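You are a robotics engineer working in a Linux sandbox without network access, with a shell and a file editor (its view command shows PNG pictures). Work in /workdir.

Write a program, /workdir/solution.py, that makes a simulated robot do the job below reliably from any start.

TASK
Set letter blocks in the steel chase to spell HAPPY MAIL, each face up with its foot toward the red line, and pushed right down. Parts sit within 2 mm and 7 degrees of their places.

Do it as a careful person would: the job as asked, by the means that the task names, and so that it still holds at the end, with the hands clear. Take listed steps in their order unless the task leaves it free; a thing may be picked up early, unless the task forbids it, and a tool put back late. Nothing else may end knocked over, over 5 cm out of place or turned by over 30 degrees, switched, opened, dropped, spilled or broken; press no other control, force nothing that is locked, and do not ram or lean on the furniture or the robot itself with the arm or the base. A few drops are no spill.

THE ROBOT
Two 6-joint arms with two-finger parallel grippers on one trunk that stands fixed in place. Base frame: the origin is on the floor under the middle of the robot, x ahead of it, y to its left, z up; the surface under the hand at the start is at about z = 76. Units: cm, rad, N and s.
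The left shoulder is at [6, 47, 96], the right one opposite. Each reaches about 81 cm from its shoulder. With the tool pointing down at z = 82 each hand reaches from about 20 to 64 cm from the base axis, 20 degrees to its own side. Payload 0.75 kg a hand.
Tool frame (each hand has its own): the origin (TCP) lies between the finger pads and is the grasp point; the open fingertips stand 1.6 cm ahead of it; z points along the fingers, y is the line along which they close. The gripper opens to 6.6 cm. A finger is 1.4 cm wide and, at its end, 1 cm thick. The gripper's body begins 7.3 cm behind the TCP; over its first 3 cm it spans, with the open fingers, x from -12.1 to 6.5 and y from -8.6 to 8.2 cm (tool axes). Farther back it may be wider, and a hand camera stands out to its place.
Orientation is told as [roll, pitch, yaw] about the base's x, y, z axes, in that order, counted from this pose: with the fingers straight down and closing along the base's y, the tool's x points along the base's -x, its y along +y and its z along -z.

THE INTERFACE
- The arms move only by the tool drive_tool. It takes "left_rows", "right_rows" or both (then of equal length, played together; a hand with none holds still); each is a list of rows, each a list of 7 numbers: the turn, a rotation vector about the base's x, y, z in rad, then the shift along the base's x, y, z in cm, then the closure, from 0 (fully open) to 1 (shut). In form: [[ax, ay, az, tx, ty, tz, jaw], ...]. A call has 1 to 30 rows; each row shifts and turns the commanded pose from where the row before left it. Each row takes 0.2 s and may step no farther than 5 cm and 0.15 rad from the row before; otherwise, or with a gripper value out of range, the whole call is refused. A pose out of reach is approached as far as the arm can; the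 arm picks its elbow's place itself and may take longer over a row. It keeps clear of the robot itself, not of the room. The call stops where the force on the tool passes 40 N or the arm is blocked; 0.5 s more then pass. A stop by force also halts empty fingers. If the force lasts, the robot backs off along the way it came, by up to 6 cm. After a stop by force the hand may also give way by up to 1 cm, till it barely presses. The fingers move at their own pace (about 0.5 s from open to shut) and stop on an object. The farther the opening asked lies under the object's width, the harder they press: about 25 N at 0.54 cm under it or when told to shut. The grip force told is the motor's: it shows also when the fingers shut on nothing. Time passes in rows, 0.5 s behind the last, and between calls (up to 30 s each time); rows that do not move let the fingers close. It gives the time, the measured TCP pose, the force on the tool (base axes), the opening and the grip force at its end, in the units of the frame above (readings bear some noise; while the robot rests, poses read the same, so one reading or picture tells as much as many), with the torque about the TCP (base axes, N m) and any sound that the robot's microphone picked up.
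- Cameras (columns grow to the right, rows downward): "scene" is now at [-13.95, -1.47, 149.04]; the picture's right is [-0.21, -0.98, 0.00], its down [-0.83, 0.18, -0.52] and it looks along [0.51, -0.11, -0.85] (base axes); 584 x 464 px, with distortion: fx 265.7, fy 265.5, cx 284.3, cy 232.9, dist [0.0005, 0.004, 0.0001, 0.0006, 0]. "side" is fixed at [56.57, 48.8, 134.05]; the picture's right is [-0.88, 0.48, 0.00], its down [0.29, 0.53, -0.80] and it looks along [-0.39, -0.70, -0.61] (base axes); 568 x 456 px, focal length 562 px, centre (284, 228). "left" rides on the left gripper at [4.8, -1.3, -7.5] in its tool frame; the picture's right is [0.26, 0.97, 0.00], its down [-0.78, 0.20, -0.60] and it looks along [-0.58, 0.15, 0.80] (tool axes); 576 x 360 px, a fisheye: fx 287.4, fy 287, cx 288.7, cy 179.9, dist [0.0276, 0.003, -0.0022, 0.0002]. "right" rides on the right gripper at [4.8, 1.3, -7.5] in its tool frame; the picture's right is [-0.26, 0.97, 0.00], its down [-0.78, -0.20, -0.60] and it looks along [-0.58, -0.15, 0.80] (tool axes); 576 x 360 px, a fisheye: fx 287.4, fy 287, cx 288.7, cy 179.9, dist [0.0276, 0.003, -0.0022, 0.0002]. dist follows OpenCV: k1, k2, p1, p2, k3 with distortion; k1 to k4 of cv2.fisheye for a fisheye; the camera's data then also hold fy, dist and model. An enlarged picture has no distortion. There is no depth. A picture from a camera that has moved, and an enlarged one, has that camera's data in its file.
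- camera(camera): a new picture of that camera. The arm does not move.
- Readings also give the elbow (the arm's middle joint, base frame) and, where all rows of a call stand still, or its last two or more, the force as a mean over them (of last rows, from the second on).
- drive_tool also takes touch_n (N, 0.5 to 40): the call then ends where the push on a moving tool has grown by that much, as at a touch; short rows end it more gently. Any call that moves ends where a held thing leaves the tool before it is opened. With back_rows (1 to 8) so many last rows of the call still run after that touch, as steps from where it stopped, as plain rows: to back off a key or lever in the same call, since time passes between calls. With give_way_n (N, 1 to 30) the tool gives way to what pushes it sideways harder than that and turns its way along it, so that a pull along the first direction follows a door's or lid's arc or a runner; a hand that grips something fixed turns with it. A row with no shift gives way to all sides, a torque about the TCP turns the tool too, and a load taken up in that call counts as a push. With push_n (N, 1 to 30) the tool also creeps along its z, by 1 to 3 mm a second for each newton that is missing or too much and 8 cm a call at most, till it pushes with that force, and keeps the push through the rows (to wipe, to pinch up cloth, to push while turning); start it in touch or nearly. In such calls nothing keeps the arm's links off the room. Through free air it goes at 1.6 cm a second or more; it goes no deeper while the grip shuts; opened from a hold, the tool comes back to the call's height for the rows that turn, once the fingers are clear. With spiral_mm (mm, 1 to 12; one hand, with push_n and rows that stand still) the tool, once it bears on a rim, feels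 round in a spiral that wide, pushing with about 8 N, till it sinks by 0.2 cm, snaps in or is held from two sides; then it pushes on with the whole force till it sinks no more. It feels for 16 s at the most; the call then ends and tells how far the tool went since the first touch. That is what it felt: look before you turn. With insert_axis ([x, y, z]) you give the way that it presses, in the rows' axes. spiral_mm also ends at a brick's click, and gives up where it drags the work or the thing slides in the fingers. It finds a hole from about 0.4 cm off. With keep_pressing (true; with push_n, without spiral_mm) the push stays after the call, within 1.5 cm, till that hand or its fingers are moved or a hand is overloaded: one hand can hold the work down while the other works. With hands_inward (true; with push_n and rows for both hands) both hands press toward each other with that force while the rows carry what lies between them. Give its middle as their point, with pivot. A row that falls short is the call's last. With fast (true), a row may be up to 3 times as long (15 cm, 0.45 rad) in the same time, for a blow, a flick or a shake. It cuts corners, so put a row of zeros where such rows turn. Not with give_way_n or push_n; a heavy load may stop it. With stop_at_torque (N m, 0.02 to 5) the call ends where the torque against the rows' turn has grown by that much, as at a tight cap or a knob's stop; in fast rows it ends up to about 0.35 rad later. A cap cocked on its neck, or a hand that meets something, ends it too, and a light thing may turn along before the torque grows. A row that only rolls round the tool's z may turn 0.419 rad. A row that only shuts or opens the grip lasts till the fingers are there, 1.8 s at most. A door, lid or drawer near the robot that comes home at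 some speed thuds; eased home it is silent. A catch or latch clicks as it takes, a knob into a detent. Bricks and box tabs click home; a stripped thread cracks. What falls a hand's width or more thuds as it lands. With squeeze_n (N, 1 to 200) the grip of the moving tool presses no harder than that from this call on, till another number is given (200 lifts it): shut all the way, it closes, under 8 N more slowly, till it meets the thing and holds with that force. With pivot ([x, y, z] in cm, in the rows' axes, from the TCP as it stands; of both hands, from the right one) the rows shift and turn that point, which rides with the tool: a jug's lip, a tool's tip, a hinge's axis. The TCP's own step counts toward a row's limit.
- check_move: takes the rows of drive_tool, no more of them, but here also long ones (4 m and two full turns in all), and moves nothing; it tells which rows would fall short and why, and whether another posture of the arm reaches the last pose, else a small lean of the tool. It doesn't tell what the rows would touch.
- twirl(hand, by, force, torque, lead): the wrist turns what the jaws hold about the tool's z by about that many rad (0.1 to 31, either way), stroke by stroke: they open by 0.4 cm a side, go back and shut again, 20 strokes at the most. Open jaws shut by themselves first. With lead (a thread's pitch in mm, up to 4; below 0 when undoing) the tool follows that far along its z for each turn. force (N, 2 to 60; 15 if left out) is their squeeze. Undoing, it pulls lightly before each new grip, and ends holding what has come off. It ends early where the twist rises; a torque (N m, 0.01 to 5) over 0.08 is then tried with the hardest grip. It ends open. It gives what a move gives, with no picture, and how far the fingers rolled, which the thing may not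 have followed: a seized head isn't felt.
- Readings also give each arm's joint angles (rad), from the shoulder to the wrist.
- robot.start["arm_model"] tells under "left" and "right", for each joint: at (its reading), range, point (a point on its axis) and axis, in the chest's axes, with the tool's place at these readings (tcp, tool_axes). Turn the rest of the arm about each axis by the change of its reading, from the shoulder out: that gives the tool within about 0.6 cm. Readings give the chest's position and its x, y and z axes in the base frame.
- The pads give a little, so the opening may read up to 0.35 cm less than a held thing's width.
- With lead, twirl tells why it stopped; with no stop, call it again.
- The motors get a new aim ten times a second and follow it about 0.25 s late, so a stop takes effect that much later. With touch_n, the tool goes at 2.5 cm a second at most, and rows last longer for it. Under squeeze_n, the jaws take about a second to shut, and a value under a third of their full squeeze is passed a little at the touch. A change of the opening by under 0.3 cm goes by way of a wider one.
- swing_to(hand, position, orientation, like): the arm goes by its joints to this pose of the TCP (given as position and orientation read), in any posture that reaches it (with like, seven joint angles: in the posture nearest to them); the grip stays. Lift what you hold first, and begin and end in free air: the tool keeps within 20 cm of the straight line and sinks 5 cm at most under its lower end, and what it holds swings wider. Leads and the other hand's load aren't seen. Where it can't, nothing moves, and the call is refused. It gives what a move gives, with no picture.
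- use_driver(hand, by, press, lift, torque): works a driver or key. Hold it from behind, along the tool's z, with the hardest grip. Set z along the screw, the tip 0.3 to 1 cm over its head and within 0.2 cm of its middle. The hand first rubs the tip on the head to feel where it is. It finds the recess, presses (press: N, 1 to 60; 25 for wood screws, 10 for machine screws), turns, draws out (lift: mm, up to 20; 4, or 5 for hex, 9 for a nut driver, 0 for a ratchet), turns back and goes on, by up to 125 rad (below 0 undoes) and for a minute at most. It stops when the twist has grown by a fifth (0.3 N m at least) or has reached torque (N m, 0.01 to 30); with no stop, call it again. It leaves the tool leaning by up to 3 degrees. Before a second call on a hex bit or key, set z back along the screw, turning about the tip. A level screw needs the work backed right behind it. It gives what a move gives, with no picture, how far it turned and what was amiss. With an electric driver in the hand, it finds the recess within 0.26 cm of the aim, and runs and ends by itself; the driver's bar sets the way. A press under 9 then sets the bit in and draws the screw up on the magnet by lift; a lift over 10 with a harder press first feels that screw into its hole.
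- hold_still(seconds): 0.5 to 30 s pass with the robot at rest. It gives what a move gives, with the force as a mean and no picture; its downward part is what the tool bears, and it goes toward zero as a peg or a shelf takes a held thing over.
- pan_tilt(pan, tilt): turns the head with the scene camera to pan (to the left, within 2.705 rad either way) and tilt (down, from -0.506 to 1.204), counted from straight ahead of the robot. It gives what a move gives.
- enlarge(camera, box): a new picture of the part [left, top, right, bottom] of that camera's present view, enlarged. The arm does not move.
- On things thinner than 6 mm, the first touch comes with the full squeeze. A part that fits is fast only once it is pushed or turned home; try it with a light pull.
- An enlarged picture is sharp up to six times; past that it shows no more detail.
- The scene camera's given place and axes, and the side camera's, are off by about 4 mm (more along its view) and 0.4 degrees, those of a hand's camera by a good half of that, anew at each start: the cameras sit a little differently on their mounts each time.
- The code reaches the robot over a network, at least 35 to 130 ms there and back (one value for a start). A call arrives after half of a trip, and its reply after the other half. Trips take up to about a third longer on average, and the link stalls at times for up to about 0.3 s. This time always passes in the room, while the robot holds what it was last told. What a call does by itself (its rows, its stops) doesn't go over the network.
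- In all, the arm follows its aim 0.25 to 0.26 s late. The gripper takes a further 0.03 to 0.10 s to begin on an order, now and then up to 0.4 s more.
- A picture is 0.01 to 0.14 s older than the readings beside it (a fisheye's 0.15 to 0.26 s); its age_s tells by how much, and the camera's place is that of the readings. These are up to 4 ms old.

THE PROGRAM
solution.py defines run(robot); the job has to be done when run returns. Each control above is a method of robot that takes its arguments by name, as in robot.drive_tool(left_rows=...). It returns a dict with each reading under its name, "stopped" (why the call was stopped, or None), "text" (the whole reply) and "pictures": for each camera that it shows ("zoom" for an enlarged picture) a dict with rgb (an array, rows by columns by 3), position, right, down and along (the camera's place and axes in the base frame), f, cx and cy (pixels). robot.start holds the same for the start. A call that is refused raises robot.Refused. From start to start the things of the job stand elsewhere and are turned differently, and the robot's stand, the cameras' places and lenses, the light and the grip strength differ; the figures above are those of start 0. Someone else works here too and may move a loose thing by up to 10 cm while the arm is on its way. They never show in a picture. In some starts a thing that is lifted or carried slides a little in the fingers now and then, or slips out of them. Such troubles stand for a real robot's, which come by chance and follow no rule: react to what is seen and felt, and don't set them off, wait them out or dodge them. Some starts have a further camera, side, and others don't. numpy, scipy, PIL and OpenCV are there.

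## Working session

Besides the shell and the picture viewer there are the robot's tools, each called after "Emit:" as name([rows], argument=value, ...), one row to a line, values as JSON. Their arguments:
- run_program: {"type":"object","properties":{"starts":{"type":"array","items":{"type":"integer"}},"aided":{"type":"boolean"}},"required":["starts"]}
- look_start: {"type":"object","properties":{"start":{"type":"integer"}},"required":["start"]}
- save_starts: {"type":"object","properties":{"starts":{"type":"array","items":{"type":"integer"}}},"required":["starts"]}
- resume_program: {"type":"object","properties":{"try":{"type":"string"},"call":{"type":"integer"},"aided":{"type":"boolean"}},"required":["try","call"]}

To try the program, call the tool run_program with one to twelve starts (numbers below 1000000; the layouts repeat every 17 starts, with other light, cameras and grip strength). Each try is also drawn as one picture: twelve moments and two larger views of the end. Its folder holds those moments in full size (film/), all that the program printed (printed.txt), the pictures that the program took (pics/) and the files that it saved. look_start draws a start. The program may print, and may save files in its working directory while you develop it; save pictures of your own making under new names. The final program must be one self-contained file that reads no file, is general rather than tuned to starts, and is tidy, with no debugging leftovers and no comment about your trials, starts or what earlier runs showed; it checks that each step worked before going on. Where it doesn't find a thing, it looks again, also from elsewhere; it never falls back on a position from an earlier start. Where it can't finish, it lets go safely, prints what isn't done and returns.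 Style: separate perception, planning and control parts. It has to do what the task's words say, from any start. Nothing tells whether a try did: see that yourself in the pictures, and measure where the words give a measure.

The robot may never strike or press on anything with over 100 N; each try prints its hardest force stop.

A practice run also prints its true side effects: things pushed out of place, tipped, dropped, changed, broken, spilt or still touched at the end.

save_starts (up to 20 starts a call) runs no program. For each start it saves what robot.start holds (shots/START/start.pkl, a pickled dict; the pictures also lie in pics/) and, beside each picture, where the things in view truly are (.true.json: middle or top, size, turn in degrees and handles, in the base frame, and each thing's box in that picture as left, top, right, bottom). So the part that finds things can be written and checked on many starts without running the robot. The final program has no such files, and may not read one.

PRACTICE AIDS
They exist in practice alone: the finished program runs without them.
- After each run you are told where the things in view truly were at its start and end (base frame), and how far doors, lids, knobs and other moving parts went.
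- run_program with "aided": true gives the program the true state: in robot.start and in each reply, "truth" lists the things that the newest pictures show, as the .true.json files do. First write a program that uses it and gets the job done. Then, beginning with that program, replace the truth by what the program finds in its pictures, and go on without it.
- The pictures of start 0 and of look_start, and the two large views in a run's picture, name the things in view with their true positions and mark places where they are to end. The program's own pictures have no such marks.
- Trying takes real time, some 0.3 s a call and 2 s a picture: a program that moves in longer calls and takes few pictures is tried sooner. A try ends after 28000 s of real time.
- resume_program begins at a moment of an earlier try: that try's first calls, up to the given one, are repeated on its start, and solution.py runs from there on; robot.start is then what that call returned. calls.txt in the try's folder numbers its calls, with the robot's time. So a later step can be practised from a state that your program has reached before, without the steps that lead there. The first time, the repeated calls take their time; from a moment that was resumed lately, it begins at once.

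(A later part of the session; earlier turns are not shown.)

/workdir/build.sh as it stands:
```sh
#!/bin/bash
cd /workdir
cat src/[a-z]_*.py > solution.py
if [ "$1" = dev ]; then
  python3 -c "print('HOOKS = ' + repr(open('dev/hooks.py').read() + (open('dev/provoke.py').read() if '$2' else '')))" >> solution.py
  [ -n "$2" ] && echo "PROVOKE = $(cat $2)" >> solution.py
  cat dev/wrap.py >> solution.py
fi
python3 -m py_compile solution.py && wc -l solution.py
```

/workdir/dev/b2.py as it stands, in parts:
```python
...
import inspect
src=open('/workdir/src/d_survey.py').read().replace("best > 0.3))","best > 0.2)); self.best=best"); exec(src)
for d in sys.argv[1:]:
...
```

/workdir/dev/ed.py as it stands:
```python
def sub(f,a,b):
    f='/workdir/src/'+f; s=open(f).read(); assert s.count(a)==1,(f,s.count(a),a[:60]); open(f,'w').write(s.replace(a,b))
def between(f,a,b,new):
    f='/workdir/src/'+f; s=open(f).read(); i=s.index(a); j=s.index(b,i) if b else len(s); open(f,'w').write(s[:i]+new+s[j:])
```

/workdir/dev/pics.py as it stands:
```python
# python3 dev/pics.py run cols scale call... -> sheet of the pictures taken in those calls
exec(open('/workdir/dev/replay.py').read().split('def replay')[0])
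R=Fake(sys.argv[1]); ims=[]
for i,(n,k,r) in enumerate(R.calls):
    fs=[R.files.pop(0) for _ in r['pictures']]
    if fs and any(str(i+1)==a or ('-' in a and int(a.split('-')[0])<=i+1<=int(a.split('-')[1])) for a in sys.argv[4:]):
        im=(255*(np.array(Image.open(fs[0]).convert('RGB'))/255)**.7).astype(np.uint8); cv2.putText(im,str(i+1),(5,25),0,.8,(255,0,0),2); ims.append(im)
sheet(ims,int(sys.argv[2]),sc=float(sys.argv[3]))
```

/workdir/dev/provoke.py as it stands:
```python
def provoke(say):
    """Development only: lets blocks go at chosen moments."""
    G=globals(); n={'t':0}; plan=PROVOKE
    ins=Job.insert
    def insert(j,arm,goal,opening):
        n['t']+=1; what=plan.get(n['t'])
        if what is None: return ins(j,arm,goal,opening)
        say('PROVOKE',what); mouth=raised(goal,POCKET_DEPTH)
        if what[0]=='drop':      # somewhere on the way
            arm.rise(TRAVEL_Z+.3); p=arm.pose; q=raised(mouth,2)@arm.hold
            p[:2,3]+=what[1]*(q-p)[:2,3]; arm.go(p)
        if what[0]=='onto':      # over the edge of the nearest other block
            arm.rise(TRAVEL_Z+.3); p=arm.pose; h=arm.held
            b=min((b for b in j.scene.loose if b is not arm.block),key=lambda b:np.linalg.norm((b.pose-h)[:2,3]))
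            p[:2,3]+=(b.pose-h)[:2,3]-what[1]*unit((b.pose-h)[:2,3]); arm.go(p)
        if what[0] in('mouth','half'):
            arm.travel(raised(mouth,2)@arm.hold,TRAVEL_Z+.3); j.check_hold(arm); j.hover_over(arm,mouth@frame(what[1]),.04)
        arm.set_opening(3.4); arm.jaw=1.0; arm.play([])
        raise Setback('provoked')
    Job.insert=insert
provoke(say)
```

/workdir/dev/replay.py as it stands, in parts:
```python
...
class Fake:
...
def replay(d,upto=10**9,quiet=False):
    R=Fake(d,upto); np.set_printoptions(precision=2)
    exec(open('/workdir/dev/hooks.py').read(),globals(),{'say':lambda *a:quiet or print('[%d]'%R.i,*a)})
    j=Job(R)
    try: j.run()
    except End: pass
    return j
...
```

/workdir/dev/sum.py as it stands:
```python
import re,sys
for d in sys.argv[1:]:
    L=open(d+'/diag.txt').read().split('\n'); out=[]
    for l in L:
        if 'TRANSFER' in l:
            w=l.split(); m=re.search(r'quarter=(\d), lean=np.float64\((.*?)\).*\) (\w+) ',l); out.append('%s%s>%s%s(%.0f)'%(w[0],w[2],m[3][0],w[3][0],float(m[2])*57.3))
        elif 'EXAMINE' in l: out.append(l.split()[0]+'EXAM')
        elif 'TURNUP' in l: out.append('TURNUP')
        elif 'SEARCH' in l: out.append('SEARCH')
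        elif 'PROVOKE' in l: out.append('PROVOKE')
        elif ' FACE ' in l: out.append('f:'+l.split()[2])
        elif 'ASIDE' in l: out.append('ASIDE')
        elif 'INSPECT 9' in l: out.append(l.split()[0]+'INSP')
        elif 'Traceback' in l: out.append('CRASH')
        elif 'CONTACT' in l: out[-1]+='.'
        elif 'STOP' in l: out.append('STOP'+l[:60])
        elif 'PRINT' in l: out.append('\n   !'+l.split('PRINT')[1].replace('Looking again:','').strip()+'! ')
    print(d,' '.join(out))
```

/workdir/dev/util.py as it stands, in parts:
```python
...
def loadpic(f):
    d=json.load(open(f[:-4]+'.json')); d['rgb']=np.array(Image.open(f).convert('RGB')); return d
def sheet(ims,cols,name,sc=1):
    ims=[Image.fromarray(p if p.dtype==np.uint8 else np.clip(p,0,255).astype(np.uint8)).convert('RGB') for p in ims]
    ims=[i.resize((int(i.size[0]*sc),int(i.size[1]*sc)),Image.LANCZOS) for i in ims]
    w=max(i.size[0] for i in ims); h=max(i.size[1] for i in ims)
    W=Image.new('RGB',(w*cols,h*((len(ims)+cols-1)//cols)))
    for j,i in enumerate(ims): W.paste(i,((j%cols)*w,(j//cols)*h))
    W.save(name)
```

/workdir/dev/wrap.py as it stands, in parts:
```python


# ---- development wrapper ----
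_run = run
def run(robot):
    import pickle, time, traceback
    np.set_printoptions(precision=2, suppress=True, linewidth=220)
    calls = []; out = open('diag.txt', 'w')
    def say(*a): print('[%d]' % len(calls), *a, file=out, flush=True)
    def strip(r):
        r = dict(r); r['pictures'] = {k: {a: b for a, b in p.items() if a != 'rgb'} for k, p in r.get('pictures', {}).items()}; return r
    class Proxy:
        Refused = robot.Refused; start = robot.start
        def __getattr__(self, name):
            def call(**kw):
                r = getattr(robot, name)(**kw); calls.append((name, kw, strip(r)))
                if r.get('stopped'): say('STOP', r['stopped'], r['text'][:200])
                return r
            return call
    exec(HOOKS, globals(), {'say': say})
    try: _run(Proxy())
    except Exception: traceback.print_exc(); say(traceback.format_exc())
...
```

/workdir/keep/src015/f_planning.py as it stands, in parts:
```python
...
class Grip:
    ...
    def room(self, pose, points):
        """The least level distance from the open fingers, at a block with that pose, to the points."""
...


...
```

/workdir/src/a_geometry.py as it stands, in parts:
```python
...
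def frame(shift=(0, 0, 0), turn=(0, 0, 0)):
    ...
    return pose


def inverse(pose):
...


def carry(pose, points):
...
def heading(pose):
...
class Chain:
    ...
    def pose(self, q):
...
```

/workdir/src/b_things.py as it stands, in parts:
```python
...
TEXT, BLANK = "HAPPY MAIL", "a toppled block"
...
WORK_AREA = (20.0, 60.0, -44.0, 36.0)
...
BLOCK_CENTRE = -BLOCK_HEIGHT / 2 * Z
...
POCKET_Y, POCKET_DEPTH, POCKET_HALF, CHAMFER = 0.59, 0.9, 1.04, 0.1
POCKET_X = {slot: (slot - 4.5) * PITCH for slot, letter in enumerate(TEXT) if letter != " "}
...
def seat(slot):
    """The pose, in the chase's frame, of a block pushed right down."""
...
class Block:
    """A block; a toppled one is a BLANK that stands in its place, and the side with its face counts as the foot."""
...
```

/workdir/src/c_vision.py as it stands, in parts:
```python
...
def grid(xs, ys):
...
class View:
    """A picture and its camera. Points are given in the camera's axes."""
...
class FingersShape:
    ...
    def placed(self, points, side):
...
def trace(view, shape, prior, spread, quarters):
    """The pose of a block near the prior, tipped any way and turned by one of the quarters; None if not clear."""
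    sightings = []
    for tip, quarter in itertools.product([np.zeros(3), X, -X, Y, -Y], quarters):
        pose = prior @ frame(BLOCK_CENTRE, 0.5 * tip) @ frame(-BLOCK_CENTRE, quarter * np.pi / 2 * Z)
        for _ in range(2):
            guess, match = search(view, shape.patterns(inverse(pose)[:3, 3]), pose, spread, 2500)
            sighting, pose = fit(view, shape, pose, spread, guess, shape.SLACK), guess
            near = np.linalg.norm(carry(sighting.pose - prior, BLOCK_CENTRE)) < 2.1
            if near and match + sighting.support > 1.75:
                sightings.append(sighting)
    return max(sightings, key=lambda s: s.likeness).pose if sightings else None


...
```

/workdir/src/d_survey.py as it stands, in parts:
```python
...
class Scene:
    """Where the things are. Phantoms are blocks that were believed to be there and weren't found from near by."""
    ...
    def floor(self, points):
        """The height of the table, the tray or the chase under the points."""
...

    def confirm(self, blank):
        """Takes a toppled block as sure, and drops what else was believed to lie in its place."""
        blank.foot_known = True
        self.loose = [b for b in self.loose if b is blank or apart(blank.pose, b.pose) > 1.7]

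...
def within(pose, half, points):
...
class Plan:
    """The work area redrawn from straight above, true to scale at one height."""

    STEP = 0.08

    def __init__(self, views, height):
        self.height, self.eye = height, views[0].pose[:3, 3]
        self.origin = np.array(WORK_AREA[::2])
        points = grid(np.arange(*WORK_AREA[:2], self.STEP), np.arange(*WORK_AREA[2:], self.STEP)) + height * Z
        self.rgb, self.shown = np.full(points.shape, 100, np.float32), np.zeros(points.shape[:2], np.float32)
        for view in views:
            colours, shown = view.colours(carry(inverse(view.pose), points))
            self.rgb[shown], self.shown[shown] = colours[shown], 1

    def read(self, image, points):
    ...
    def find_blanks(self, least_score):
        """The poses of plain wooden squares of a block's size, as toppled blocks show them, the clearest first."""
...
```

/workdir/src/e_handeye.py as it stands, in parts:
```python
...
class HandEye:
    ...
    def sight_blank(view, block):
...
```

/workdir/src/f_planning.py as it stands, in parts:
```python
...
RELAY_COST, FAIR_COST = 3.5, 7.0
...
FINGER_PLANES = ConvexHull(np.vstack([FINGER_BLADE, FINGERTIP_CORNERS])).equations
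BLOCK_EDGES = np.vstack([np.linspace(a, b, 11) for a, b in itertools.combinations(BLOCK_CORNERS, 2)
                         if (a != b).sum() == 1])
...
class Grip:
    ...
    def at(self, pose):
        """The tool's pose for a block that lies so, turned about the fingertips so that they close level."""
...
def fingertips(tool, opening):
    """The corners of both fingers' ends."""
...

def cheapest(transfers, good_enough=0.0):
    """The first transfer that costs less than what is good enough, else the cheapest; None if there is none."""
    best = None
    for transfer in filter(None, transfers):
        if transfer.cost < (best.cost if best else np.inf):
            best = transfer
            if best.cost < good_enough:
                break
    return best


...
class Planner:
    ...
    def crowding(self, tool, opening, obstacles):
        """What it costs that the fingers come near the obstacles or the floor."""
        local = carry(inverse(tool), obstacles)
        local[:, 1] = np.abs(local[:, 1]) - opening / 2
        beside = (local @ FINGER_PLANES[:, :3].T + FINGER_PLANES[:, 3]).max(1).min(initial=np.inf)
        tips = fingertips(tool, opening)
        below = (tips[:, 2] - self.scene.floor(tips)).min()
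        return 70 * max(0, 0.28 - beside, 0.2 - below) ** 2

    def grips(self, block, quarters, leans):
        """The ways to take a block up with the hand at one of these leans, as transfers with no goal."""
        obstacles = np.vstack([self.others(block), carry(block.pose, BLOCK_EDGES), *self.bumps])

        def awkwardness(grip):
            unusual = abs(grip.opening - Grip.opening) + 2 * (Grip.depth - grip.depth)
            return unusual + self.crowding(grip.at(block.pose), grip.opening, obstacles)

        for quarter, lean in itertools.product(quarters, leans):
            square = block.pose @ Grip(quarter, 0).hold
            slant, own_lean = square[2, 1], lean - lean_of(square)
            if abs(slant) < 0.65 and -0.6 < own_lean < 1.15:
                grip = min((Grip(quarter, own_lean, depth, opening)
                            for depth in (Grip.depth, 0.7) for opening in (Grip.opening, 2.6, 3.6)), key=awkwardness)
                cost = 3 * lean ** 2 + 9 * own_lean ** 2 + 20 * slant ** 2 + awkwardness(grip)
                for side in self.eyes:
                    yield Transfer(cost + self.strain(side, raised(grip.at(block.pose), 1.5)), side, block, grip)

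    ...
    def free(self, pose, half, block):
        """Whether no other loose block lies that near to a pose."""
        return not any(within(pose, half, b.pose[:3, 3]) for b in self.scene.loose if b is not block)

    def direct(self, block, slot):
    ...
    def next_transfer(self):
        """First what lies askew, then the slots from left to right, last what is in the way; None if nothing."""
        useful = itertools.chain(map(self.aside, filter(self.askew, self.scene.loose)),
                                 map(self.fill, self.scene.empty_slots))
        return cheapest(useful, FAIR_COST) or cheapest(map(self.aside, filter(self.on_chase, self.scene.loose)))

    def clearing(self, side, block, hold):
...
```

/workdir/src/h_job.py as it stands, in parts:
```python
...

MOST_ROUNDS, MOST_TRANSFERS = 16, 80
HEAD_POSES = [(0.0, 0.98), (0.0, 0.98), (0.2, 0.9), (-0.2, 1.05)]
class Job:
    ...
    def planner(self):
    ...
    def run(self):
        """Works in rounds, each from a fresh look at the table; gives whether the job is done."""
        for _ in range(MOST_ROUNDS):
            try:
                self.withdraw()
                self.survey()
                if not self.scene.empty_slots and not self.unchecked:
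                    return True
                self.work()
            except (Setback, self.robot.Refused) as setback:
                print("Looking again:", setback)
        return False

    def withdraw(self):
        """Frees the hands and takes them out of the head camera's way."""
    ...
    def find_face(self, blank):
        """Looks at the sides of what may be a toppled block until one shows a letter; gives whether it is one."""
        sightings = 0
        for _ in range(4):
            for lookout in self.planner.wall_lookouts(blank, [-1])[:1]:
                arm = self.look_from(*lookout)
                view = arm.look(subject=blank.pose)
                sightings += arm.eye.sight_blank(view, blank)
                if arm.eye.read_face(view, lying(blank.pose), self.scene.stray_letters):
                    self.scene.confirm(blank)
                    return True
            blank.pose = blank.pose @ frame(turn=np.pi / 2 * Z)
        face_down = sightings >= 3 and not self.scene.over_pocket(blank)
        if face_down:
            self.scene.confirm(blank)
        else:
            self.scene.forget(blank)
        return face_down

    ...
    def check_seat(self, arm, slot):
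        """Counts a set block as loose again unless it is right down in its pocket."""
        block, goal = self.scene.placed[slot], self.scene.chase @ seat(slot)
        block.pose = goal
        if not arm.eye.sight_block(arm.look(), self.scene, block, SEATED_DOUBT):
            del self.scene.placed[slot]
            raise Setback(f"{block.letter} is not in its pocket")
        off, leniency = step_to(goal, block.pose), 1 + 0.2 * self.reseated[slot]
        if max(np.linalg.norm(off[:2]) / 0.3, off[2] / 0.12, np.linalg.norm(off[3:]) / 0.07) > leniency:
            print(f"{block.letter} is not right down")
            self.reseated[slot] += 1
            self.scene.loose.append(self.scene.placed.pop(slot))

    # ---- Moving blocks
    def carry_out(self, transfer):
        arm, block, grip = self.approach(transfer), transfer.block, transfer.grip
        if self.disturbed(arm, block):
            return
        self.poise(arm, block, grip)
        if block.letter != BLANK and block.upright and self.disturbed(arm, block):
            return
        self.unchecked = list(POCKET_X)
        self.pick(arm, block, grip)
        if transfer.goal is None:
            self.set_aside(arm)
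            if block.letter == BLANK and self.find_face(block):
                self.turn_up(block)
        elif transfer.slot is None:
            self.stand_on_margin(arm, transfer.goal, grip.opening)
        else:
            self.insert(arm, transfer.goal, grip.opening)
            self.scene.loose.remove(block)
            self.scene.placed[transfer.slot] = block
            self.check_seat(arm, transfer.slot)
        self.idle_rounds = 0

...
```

```bash
cd /workdir && cp -r src keep/src025 && python3 - <<'E'
exec(open('dev/ed.py').read())
sub('d_survey.py','''    STEP = 0.08

''','''    STEP, BORDER = 0.08, 2.4

''')
sub('d_survey.py','''        self.origin = np.array(WORK_AREA[::2])
        points = grid(np.arange(*WORK_AREA[:2], self.STEP), np.arange(*WORK_AREA[2:], self.STEP)) + height * Z
''','''        self.origin, end = np.subtract(WORK_AREA[::2], self.BORDER), np.add(WORK_AREA[1::2], self.BORDER)
        points = grid(*[np.arange(*span, self.STEP) for span in zip(self.origin, end)]) + height * Z
''')
sub('h_job.py','''        sightings = 0
''','''        sightings = []
''')
sub('h_job.py','''                sightings += arm.eye.sight_blank(view, blank)
''','''                sightings.append(arm.eye.sight_blank(view, blank))
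''')
sub('h_job.py','''face_down = sightings >= 3 and''','''face_down = sum(sightings) >= max(2, len(sightings) - 1) and''')
sub('h_job.py','''MOST_ROUNDS, MOST_TRANSFERS = 16, 80''','''MOST_ROUNDS, MOST_IDLE_ROUNDS, MOST_TRANSFERS = 20, 6, 80''')
sub('h_job.py','''                print("Looking again:", setback)
''','''                print("Looking again:", setback)
            if self.idle_rounds >= MOST_IDLE_ROUNDS:
                break
''')
E
python3 - <<'E'
exec(open('/workdir/dev/replay.py').read().split("if __name__")[0])
R=Fake('runs/025_start39'); byc={}
for i,(n,k,r) in enumerate(R.calls):
    byc[i+1]=[R.files.pop(0) for _ in r['pictures']]
for c in (146,151,892,896):
    v=View(loadpic(byc[c][0])); print(c,[(p[:2,3].round(1),int(np.degrees(heading(p)))) for p in Plan([v],78.3).find_blanks(0.4)])
sheet([loadpic(byc[c][0])['rgb'] for c in (146,151,892,896)],4,sc=.55)
cs=[i+1 for i,(n,k,r) in enumerate(R.calls) if n=='pan_tilt']
for c in cs[2:9]:
    vs=[View(loadpic(byc[c+j][0])) for j in (2,3,4)]; print(c,[(p[:2,3].round(1).tolist()) for p in Plan(vs,78.4).find_blanks(0.57)])
E
```

```text
146 []
151 [(array([58.6, 17.3]), 24)]
892 [(array([59.4, 18.2]), 42)]
896 [(array([58.6, 17.3]), 29)]
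117 [[56.7, 17.4], [58.6, 18.1], [42.4, -6.0], [41.8, 10.2], [47.7, -6.2]]
292 [[37.9, 6.5], [56.7, 17.4], [58.6, 18.1], [47.7, -6.1]]
485 [[41.6, 13.0], [56.7, 17.4], [58.6, 18.1]]
661 [[56.7, 17.4], [58.6, 18.1]]
883 [[56.7, 17.4], [58.6, 18.1]]
1076 [[56.7, 17.4], [58.6, 18.1]]
1300 [[58.6, 17.9], [56.6, 17.3]]
```

View /workdir/pics/a.png

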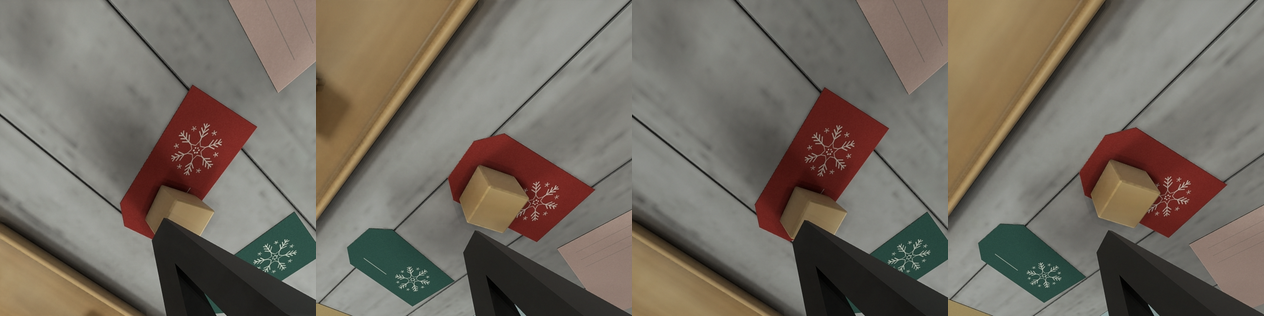

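```bash
cd /workdir && python3 - <<'E'
exec(open('dev/ed.py').read())
sub('h_job.py','''max(2, len(sightings) - 1)''','''max(1, len(sightings) - 1)''')
E
sed -n 110,119p runs/025_start39/calls.txt; ./build.sh dev; cat >> solution.py <<'E'

_run2 = run
def run(robot):
    import pickle
    from PIL import Image
    class R:
        Refused = robot.Refused
        def __getattr__(s, n): return getattr(robot, n)
    r = R(); r.start = dict(robot.start); print(sorted(robot.start), sorted(robot.start.get('pictures', {})))
    r.start['pictures'] = {k: robot.camera(camera=k)['pictures'][k] for k in ('left', 'right')}
    _run2(r)
E
```

```text
110 196.4 s drive_tool
111 197.8 s drive_tool
112 199.0 s drive_tool
113 200.2 s drive_tool
114 201.3 s drive_tool
115 204.1 s drive_tool
116 206.1 s swing_to
117 207.2 s pan_tilt
118 207.3 s camera
119 207.3 s enlarge
1868 solution.py
```

Emit:
resume_program(try="025_start39", call=116)

```text
start 39: the program ran to its end; ended at 1207 s after 612 calls; force stops 0; side effects: none; picture: runs/026_start39/film.png
truly, at the start (base frame, cm): letter h block middle [48.1, 3.6, 77.6], turned -10.0 degrees; letter a block middle [43.7, -6.9, 77.6], turned 175.0 degrees; letter p block middle [43.4, 9.6, 77.6], turned -2.0 degrees; letter p block middle [49.1, -6.8, 77.6], turned 100.0 degrees; letter y block middle [43.5, 4.0, 77.6], turned -100.0 degrees; letter m block middle [42.4, -13.6, 77.6], turned 54.0 degrees; letter a block middle [47.5, 22.5, 77.6], turned -117.0 degrees; letter i block middle [48.6, 14.9, 77.6], turned -89.0 degrees; letter l block middle [43.1, 20.1, 77.6], turned -81.0 degrees; steel chase middle [34.2, 1.0, 76.7], turned -90.0 degrees; letter e block middle [43.6, -1.2, 77.6],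 turned -77.0 degrees; letter r block middle [49.0, -1.4, 77.6], turned -99.0 degrees; type tray middle [46.2, 4.0, 76.5], turned -89.0 degrees; letter t block middle [49.2, -12.0, 77.6], turned -79.0 degrees; letter s block middle [48.8, 9.4, 77.6], turned -99.0 degrees; letter o block middle [43.2, 14.8, 77.6], turned -94.0 degrees
truly, at the end (base frame, cm): letter h block middle [34.8, 12.0, 77.7], turned -90.0 degrees; letter a block middle [34.8, -5.1, 77.7], turned -90.0 degrees; letter p block middle [34.8, 7.1, 77.7], turned -90.0 degrees; letter p block middle [34.8, 4.6, 77.7], turned -90.0 degrees; letter y block middle [34.8, 2.2, 77.7], turned -90.0 degrees; letter m block middle [34.8, -2.7, 77.7], turned -90.0 degrees; letter a block middle [34.8, 9.5, 77.7], turned -90.0 degrees; letter i block middle [34.8, -7.6, 77.7], turned -91.0 degrees; letter l block middle [34.8, -10.0, 77.7], turned -90.0 degrees; letter o block middle [43.3, 14.7, 77.6], turned -94.0 degrees; patterned paper strip middle [64.9, -35.2, 76.1]; black card strip middle [62.3, -27.5, 76.0]
['arm_model', 'chest axes', 'chest position', 'head pan, tilt', 'left_elbow', 'left_force', 'left_gripper_force', 'left_joint angles', 'left_moment', 'left_opening', 'left_orientation', 'left_position', 'pictures', 'right_elbow', 'right_force', 'right_gripper_force', 'right_joint angles', 'right_moment', 'right_opening', 'right_orientation', 'right_position', 'stopped', 'text', 'time_s'] []
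HAPPY MAIL is set.
```

```bash
cd /workdir; python3 dev/sum.py runs/026_start39 | cut -c1-900; ./build.sh dev dev/pv1.txt
```

```text
runs/026_start39 [16]H>Nl(0). ASIDE... [35]EXAM f:None f:None f:None f:None [56]?>Nl(0). ASIDE.. [73]EXAM f:None f:None f:None f:None TURNUP f:None. ASIDE... [109]EXAM f:A [123]?>Nl(14). ASIDE.. [150]EXAM f:A TURNUP f:A. ASIDE... [188]H>0l(0)..... [224]A>1l(14)..... [264]P>2l(0).... [300]P>Nr(7).... [334]P>3l(0).... [365]Y>4l(7).... [395]M>6r(0).... [425]A>7r(0).... [463]I>8l(14).... [490]L>Nl(0).... [517]L>9r(0).... [545]INSP 
   !HAPPY MAIL is set.! 
1869 solution.py
```

Emit:
run_program(starts=[14,21,22], aided=true)

```text
start 14: the program ran to its end; ended at 1802 s after 875 calls; force stops 0; side effects: none; picture: runs/027_start14/film.png
truly, at the start (base frame, cm): letter h block middle [43.8, -7.5, 77.6], turned -150.0 degrees; letter a block middle [38.9, -19.9, 77.6], turned 174.0 degrees; letter p block middle [38.9, -3.4, 77.6], turned -3.0 degrees; letter p block middle [42.9, -18.2, 77.6], turned -169.0 degrees; letter y block middle [38.9, -9.0, 77.6], turned -101.0 degrees; letter m block middle [27.8, -27.8, 77.2], turned -143.0 degrees; letter a block middle [44.3, 7.0, 77.6], turned -82.0 degrees; letter i block middle [44.3, 1.8, 77.6], turned -90.0 degrees; letter l block middle [38.6, 9.4, 77.6], turned 102.0 degrees; letter e block middle [38.9, -14.2, 77.6], turned -78.0 degrees; letter r block middle [44.3, -14.6, 77.6], turned -100.0 degrees; letter t block middle [44.3, -25.1, 77.6], turned -81.0 degrees; type tray middle [41.6, -9.0, 76.5], turned -90.0 degrees; steel chase middle [29.2, -9.0, 76.7], turned -90.0 degrees; letter s block middle [44.3, -3.7, 77.6], turned -101.0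 degrees; letter o block middle [38.9, 1.8, 77.6], turned -95.0 degrees
truly, at the end (base frame, cm): letter h block middle [29.8, 2.0, 77.7], turned -90.0 degrees; letter a block middle [29.8, -0.4, 77.7], turned -90.0 degrees; letter p block middle [29.5, -2.9, 78.0], turned -90.0 degrees; letter p block middle [29.8, -5.4, 77.7], turned -90.0 degrees; letter y block middle [33.6, -12.8, 77.0], turned 89.0 degrees; letter m block middle [29.8, -12.7, 77.7], turned -90.0 degrees; letter a block middle [29.8, -15.1, 77.7], turned -90.0 degrees; letter i block middle [29.8, -17.6, 77.7], turned -90.0 degrees; letter l block middle [29.8, -20.0, 77.7], turned -90.0 degrees; letter t block middle [44.4, -25.0, 77.6], turned -80.0 degrees; black card strip middle [57.3, -37.5, 76.0]; patterned paper strip middle [59.8, -45.2, 76.1]; letter e block middle [39.0, -14.2, 77.6], turned -78.0 degrees; card scrap middle [54.5, -23.5, 76.0], turned -76.0 degrees; letter r block middle [44.4, -14.5, 77.6], turned -100.0 degrees
truly, parts that move: letter scale tare button slides from 0 (shut) to 2 (open) mm: -0 at the start, -0 to -0 on the way, -0 at the end
Looking again: provoked
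Looking again: provoked
Looking again: provoked
Looking again: provoked
Looking again: provoked
Looking again: Y is not where it was
Looking again: A is not where it was
Looking again: I is not where it was
Looking again: I is not where it was
Looking again: the fingers did not get down beside P
Looking again: the fingers did not get down beside P
Looking again: the fingers did not get down beside P
Looking again: the fingers did not get down beside P
Looking again: the fingers did not get down beside P
Looking again: the fingers did not get down beside P
Looking again: the fingers did not get down beside P
Not set: P in place 3, Y in place 5
Not checked: H in place 1, A in place 2, P in place 4, M in place 7, A in place 8, I in place 9, L in place 10

start 21: the program ran to its end; ended at 1442 s after 784 calls; force stops 0; side effects: none; picture: runs/027_start21/film.png
truly, at the start (base frame, cm): letter h block middle [42.8, -9.5, 77.6], turned 45.0 degrees; letter a block middle [38.9, -19.9, 77.6], turned 174.0 degrees; letter p block middle [38.9, -3.4, 77.6], turned -3.0 degrees; letter p block middle [44.3, -19.9, 77.6], turned 99.0 degrees; letter y block middle [38.9, -9.0, 77.6], turned -101.0 degrees; letter m block middle [30.7, -36.9, 77.2], turned -158.0 degrees; letter a block middle [42.6, 8.8, 77.6], turned 145.0 degrees; letter i block middle [43.7, 0.6, 77.6], turned -24.0 degrees; letter l block middle [37.2, 9.6, 77.6], turned -13.0 degrees; letter o block middle [38.9, 1.8, 77.6], turned -95.0 degrees; gift tag middle [55.0, 8.0, 76.0], turned 12.0 degrees; letter s block middle [44.3, -3.7, 77.6], turned -101.0 degrees; gift tag middle [54.0, 0.0, 76.0], turned -5.0 degrees; letter e block middle [38.9, -14.2, 77.6], turned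 -78.0 degrees; steel chase middle [29.2, -9.0, 76.7], turned -90.0 degrees; type tray middle [41.6, -9.0, 76.5], turned -90.0 degrees
truly, at the end (base frame, cm): letter h block middle [29.8, 2.0, 77.7], turned -90.0 degrees; letter a block middle [29.8, -0.4, 77.7], turned -90.0 degrees; letter p block middle [29.8, -5.3, 77.7], turned -91.0 degrees; letter p block middle [29.5, -2.9, 78.0], turned -90.0 degrees; letter y block middle [29.8, -7.8, 77.7], turned -90.0 degrees; letter m block middle [29.8, -12.7, 77.7], turned -90.0 degrees; letter a block middle [29.8, -15.1, 77.7], turned -90.0 degrees; letter i block middle [29.9, -17.6, 77.7], turned -90.0 degrees; letter l block middle [29.8, -20.0, 77.7], turned -90.0 degrees; letter t block middle [44.3, -25.1, 77.6], turned -81.0 degrees; black card strip middle [57.3, -37.5, 76.0]; patterned paper strip middle [59.8, -45.2, 76.1]; letter e block middle [38.9, -14.2, 77.6], turned -78.0 degrees; card scrap middle [54.5, -23.5, 76.0], turned -76.0 degrees; letter r block middle [44.3, -14.6, 77.6], turned -100.0 degrees; steel chase middle [29.2, -9.0, 76.7], turned -90.0 degrees
truly, parts that move: letter scale tare button slides from 0 (shut) to 2 (open) mm: -0 at the start, -0 to -0 on the way, -0 at the end
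Looking again: provoked
Looking again: provoked
Looking again: provoked
Looking again: provoked
Looking again: provoked
Looking again: the fingers did not get down beside P
Looking again: the fingers did not get down beside P
Looking again: the fingers did not get down beside P
Looking again: the fingers did not get down beside P
Looking again: the fingers did not get down beside P
Looking again: the fingers did not get down beside P
Looking again: the fingers did not get down beside P
Not set: P in place 3
Not checked: H in place 1, A in place 2, P in place 4, Y in place 5, M in place 7, A in place 8, I in place 9, L in place 10

start 22: the program ran to its end; ended at 1817 s after 957 calls; force stops 0; side effects: none; picture: runs/027_start22/film.png
truly, at the start (base frame, cm): letter h block middle [48.1, 3.6, 77.6], turned -10.0 degrees; letter a block middle [43.7, -6.9, 77.6], turned 175.0 degrees; letter p block middle [43.4, 9.6, 77.6], turned -2.0 degrees; letter p block middle [49.1, -6.8, 77.6], turned 100.0 degrees; letter y block middle [43.5, 4.0, 77.6], turned -100.0 degrees; letter m block middle [42.4, -13.6, 77.6], turned 54.0 degrees; letter a block middle [47.5, 22.5, 77.6], turned -117.0 degrees; letter i block middle [48.6, 14.9, 77.6], turned -89.0 degrees; letter l block middle [43.1, 20.1, 77.6], turned -81.0 degrees; steel chase middle [34.2, 1.0, 76.7], turned -90.0 degrees; letter e block middle [43.6, -1.2, 77.6], turned -77.0 degrees; letter o block middle [43.2, 14.8, 77.6], turned -94.0 degrees; letter r block middle [49.0, -1.4, 77.6], turned -99.0 degrees; letter t block middle [49.2, -12.0, 77.6], turned -79.0 degrees; type tray middle [46.2, 4.0, 76.5], turned -89.0 degrees; letter s block middle [48.8, 9.4,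 77.6], turned -99.0 degrees
truly, at the end (base frame, cm): letter h block middle [34.8, 12.0, 77.7], turned -90.0 degrees; letter a block middle [34.7, -5.1, 77.7], turned -91.0 degrees; letter p block middle [34.5, 7.1, 78.0], turned -90.0 degrees; letter p block middle [34.8, 4.6, 77.7], turned -90.0 degrees; letter y block middle [34.8, 2.2, 77.7], turned -90.0 degrees; letter m block middle [34.8, -2.7, 77.7], turned -90.0 degrees; letter a block middle [34.8, 9.5, 77.7], turned -90.0 degrees; letter i block middle [34.7, -7.6, 77.7], turned -90.0 degrees; letter l block middle [34.8, -10.1, 77.7], turned -90.0 degrees; letter o block middle [43.3, 14.7, 77.6], turned -94.0 degrees; patterned paper strip middle [64.9, -35.2, 76.1]; black card strip middle [62.3, -27.5, 76.0]
Looking again: provoked
Looking again: provoked
Looking again: the fingers did not get down beside A
Looking again: A is not where it was
Looking again: provoked
Looking again: P is not where it was
Looking again: provoked
Looking again: the fingers did not get down beside a toppled block
Looking again: provoked
Looking again: the fingers did not get down beside P
Looking again: the fingers did not get down beside P
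Looking again: the fingers did not get down beside P
Looking again: the fingers did not get down beside P
Looking again: the fingers did not get down beside P
Looking again: the fingers did not get down beside P
Looking again: the fingers did not get down beside P
Not set: P in place 3
Not checked: H in place 1, A in place 2, P in place 4, Y in place 5, M in place 7, A in place 8, I in place 9, L in place 10
```

```bash
cd /workdir; python3 dev/sum.py runs/027_start21 | cut -c1-330; n=$(grep -n "did not get down" runs/027_start21/diag.txt | head -1 | cut -d: -f1); sed -n "$((n-50)),$((n+1))p" runs/027_start21/diag.txt | grep -v "fit " | cut -c1-200 | tail -24; grep -n "SURVEY" runs/027_start21/diag.txt | cut -c1-170 | sed -n 3,8p
```

```text
runs/027_start21 [17]H>0r(0). PROVOKE 
   !provoked!  ASIDE.. [53]H>0r(0).... [88]A>1l(0). PROVOKE 
   !provoked!  [109]EXAM f:None f:None f:None f:None [122]A>1r(0).... [153]P>2r(0). PROVOKE 
   !provoked!  [186]P>Nr(0) 
   !DISTURBED P!  [190]P>Nr(0)... [213]EXAM f:None f:None f:None f:A [233]?>Nl(14). ASIDE... [254]EXAM f:A TURNUP f:A. ASIDE.. [279]P>3r(0).... [306]Y>4r(0). PROVOKE 
   !provoked!  [331]P>Nr(0) 
   !DISTURBED P!  [335]Y>4r(0)..... [371]M>6r(0). PROVOKE 
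   !provoked!  [402]P>Nr(0) 
   !DISTURBED P!  [406]M>Nr(0) 
   !DISTURBED M!  [411]M>Nl(11). ASIDE... [438]M>6r(0).... [465]A>Nl(0)... [490]A>7r(0).... [524]I>Nr(14)... [553]I>8r(0).... [577]L>Nl(0)... [603]L>9r(0)..... [636]P>Nl(-25). 
   !the fingers did not get down beside P!  [655]P>Nr(0) 
   !DISTURBED P!  [659]P>Nl(25). 
   !the fingers did not get down beside P!  [676]P>2r(0) 
   !DISTURBED P!  [679]P>Nl(25). 
   !the fingers did not get down beside P!  [697]P>2r(0) 
   !DISTURBED P!  [700]P>Nl(12). 
   !the fingers did not get down beside P!  [717]P>Nr(0) 
   !DISTURBED P!  [721]P>Nl(18). 
   !the fingers did not get down beside P!  [746]P>2r(0) 
   !DISTURBED P!  [749]P>Nl(25). 
   !the fingers did not get down beside P!  [768]P>2r(0) 
   !DISTURBED P!  [771]P>Nl(-25). 
   !the fingers did not get down beside P!  
   !Not set: P in place 3!  
   !Not checked: H in place 1, A in place 2, P in place 4, Y in place 5, M in place 7, A in place 8, I in place 9, L in place 10! 
[636]   block moved [-0.27 -0.03 -0.31 -0.4   0.13  0.1 ]
[636]   SEAT 9 r [-0.27 -0.03 -0.31 -0.4   0.13  0.1 ]
[636] TRANSFER P left Grip(quarter=3, lean=np.float64(-0.4348609302200048), depth=1.05, opening=3.6) None 47.0 [28.09 -2.38 78.76]
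[641]     go l [27.68 -2.38 83.23] off mm [-0.16 -1.49 -0.38] deg [-0.31 -0.02  0.08] 
[642]     go l [27.68 -2.38 82.63] off mm [ 1.05 -0.32  0.35] deg [-0.06  0.03  0.06] 
[643]   opening 6.6 6.57
[645]   opening 3.6 3.6
[646]     go l [27.75 -2.52 81.08] off mm [ 0.22 -0.64  0.55] deg [-0.12 -0.09 -0.07] 
[646]   settled [ 0.22 -0.64  0.55]
[647]     go l [27.75 -2.52 79.58] off mm [-0.35 -0.73  7.9 ] deg [-0.36 -0.14  0.01] CONTACT
[647] PRINT Looking again: the fingers did not get down beside P
[650] survey...
138:[109] SURVEY chase [28.6  -8.5  77.43] placed {0: 'H'} loose TAPLMYOEPRSI??
246:[186] SURVEY chase [28.6  -8.5  77.43] placed {0: 'H', 1: 'A'} loose TLYMPEORSIP?
468:[331] SURVEY chase [28.6  -8.5  77.43] placed {0: 'H', 1: 'A', 3: 'P'} loose OYTLMERASIP
616:[402] SURVEY chase [28.68 -8.44 77.43] placed {0: 'H', 1: 'A', 3: 'P', 4: 'Y'} loose OTLERASIPM
1136:[655] SURVEY chase [28.68 -8.44 77.43] placed {0: 'H', 1: 'A', 3: 'P', 4: 'Y', 6: 'M', 7: 'A', 8: 'I', 9: 'L'} loose OTERSP
1233:[676] SURVEY chase [28.68 -8.44 77.43] placed {0: 'H', 1: 'A', 3: 'P', 4: 'Y', 6: 'M', 7: 'A', 8: 'I', 9: 'L'} loose OTERPS
```

```bash
cd /workdir && awk '/^\[186\] SURVEY/,/^\[213\]/' runs/027_start21/diag.txt | grep -v "fit \|opening" | cut -c1-180 | head -34; python3 dev/pics.py runs/027_start21 3 .66 184-185 189-197 644; sed -n 150,182p runs/027_start21/calls.txt | tail -12 | tr '\n' ';'
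```

```text
[186] SURVEY chase [28.6  -8.5  77.43] placed {0: 'H', 1: 'A'} loose TLYMPEORSIP?
[187]     go r [29.19 -2.73 83.23] off mm [0.65 0.26 0.94] deg [-0.11 -0.16  0.15] 
[188]     go r [29.19 -2.73 82.95] off mm [0.07 0.55 0.66] deg [ 0.07 -0.04 -0.03] 
[190] PRINT DISTURBED P
[191]     go r [38.23 -3.19 83.23] off mm [-0.41 -0.59 -0.69] deg [-0.15 -0.18  0.26] 
[192]     go r [38.23 -3.19 82.52] off mm [-0.37 -1.   -2.29] deg [-0.36  0.23  0.18] 
[194]   block moved [ 0.32 -0.09 -0.01  0.    0.   -0.64]
[196]     go r [38.26 -3.2  80.92] off mm [0.08 1.11 0.02] deg [0.37 0.02 0.12] 
[197]   block moved [-0.14 -0.02 -0.01  0.    0.   -0.09]
[198]     go r [38.24 -3.2  80.93] off mm [ 0.14  0.83 -0.8 ] deg [-0. -0. -0.] 
[198]   settled [ 0.14  0.83 -0.7 ]
[199]     go r [38.24 -3.2  79.42] off mm [-1.27 -0.92 -2.94] deg [-0.29  0.25 -0.03] CONTACT
[200]     go r [38.24 -3.2  79.24] off mm [0.44 0.28 0.58] deg [-0.12  0.06  0.06] 
[200]   settled [ 0.44  0.28 -0.17]
[204]     go r [26.47 -7.28 83.53] off mm [-0.13  0.1  -0.09] deg [ 0.11 -0.3  -0.05] 
[205]     go r [26.47 -7.28 82.32] off mm [0.2  0.61 1.  ] deg [ 0.27 -0.3  -0.06] 
[206]   hold change [ 0.05  0.32  0.36  0.34 -0.49 -0.03]
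[206]   HELD P foot mm [ -0.96 -23.5   20.65] tilt 0.6 depth 1.11
[207]     go r [26.44 -7.27 81.04] off mm [-0.19  0.25  0.97] deg [ 0.08 -0.1  -0.14] 
[207]   settled [-0.19  0.25  1.47]
[208]   hold change [ 0.05  0.12  0.27  1.01 -0.13 -0.21]
[208]   HELD P foot mm [ -0.01 -23.99   8.74] tilt 1.1 depth 1.14
[209]     go r [26.44 -7.27 80.88] off mm [0.09 0.79 0.46] deg [0.15 0.11 0.14] 
[209]   settled [0.09 0.79 1.56]
[210]     go r [26.44 -7.27 79.97] off mm [0.61 0.5  3.2 ] deg [ 0.27 -0.04 -0.15] CONTACT
[211]     go r [26.5  -7.22 80.29] off mm [ 0.08  0.21 -0.09] deg [ 0.   -0.11 -0.  ] CONTACT
[213]     go r [26.51 -7.2  82.8 ] off mm [-0.08 -0.13 -0.83] deg [-0.11  0.    0.18] 
171 297.5 s drive_tool;172 298.7 s drive_tool;173 298.9 s enlarge;174 300.5 s drive_tool;175 301.6 s drive_tool;176 302.8 s drive_tool;177 303.9 s drive_tool;178 305.0 s drive_tool;179 306.4 s drive_tool;180 309.1 s drive_tool;181 310.9 s swing_to;182 312.0 s pan_tilt;
```

View /workdir/pics/a.png

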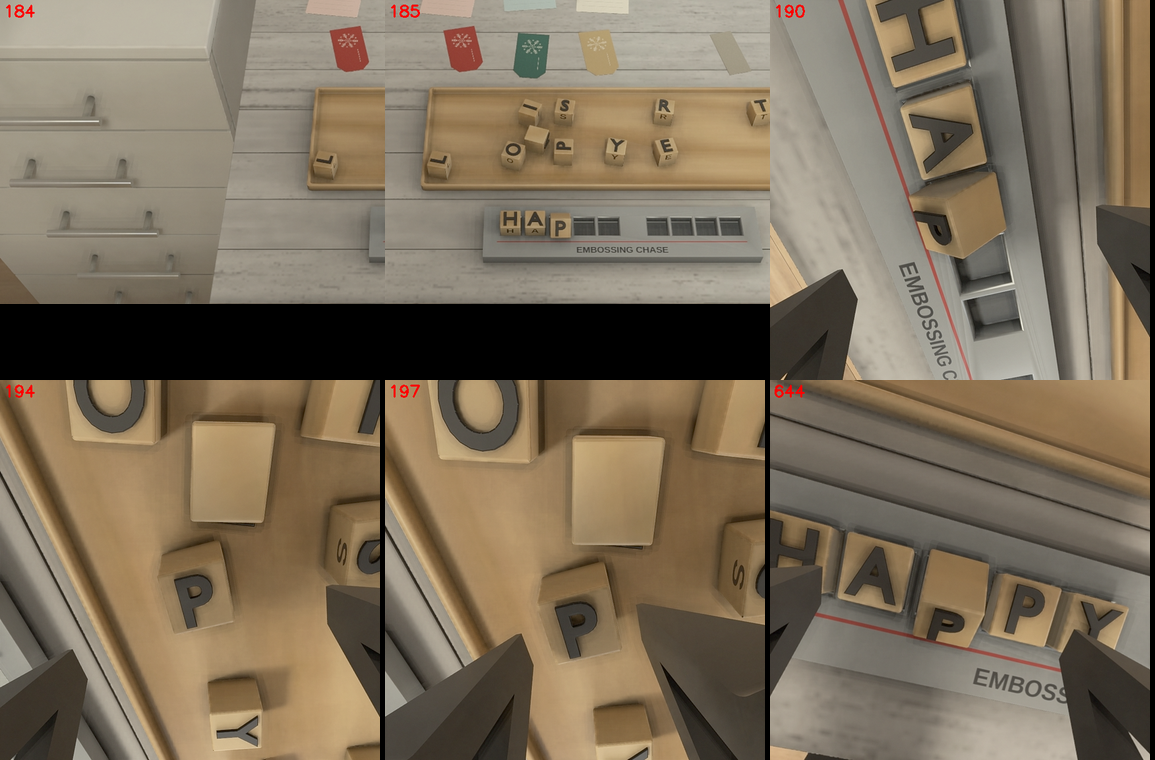

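```bash
cd /workdir && python3 - <<'E'
exec(open('dev/ed.py').read())
sub('f_planning.py','''def cheapest(transfers''','''def clearance(tool, opening, points):
    """About how far the fingers stay from the points; below 0 where they would strike one."""
    local = carry(inverse(tool), points)
    local[:, 1] = np.abs(local[:, 1]) - opening / 2
    return (local @ FINGER_PLANES[:, :3].T + FINGER_PLANES[:, 3]).max(1).min(initial=np.inf)


def cheapest(transfers''')
between('f_planning.py','''        local = carry(inverse(tool), obstacles)''','''    def grips(self''','''        tips = fingertips(tool, opening)
        below = (tips[:, 2] - self.scene.floor(tips)).min()
        return 70 * max(0, 0.28 - clearance(tool, opening, obstacles), 0.2 - below) ** 2

''')
sub('f_planning.py','''        """Whether no other loose block lies that near to a pose."""
        return not any(within(pose, half, b.pose[:3, 3]) for b in self.scene.loose if b is not block)
''','''        """Whether no other loose block lies that near to a pose; a tipped one is left more room."""
        return not any(within(pose, np.add(half, 0 if b.upright else 1.5), b.pose[:3, 3])
                       for b in self.scene.loose if b is not block)
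''')
sub('f_planning.py','''        return cheapest(useful, FAIR_COST) or cheapest(map(self.aside, filter(self.on_chase, self.scene.loose)))
''','''        transfer = cheapest(useful, FAIR_COST) or cheapest(map(self.aside, filter(self.on_chase, self.scene.loose)))
        return transfer and cheapest([transfer, *map(self.aside, self.hindrances(transfer))])

    def hindrances(self, transfer):
        """The other letters of the text that the fingers would strike in taking a block up."""
        tool = transfer.grip.at(transfer.block.pose)
        return [b for b in self.scene.blocks if b is not transfer.block and b.letter in TEXT
                and clearance(tool, transfer.grip.opening, carry(b.pose, BLOCK_EDGES)) < 0]
''')
sub('d_survey.py','''    def confirm(self, blank):''','''    def unset(self, block):
        """Counts a block as loose, also if it was set."""
        if block not in self.loose:
            self.placed = {slot: other for slot, other in self.placed.items() if other is not block}
            self.loose.append(block)

    def confirm(self, blank):''')
sub('h_job.py','''            self.scene.loose.append(self.scene.placed.pop(slot))
''','''            self.scene.unset(block)
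''')
sub('h_job.py','''transfer.block, transfer.grip
        if self.disturbed''','''transfer.block, transfer.grip
        self.scene.unset(block)
        if self.disturbed''')
E
awk 'length>120' src/*; python3 - <<'E'
exec(open('/workdir/dev/replay.py').read().split("if __name__")[0])
R=Fake('runs/027_start21',0); j=Job(R)
ch=frame((28.6,-8.5,77.43),-np.pi/2*Z); s=j.scene=Scene(ch,frame((41,-8.5,76.4),-np.pi/2*Z))
s.placed={k:Block(TEXT[k],ch@seat(k)) for k in POCKET_X if k!=2}
for tip in (45,-45,30,-30,15):
  s.placed={k:Block(TEXT[k],ch@seat(k)) for k in POCKET_X if k!=2}
  P=Block('P',ch@frame((POCKET_X[2],POCKET_Y-.3*np.sign(tip),.57),np.radians(tip)*X)@frame(-BLOCK_CENTRE)); s.loose=[P]; out=[]
  for i in range(3):
    t=j.planner.next_transfer(); out.append((t.block.letter,t.side,round(t.cost,1),t.grip.quarter,t.slot))
    if t.block is P: break
    s.unset(t.block); t.block.pose=frame((40,-8+5*i,78.73),-np.pi/2*Z)
  print(tip,out)
E
```

```text
45 [('A', 'left', np.float64(0.0), 0, None), ('P', 'right', np.float64(0.0), 0, None), ('P', 'left', np.float64(1.4), 1, None)]
-45 [('A', 'left', np.float64(0.0), 0, None), ('P', 'right', np.float64(0.0), 0, None), ('P', 'right', np.float64(1.7), 3, None)]
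30 [('P', 'right', np.float64(5.6), 0, None)]
-30 [('P', 'right', np.float64(5.6), 0, None)]
15 [('P', 'right', np.float64(1.3), 0, None)]
```

```bash
cd /workdir && ./build.sh dev dev/pv1.txt
```

```text
1888 solution.py
```

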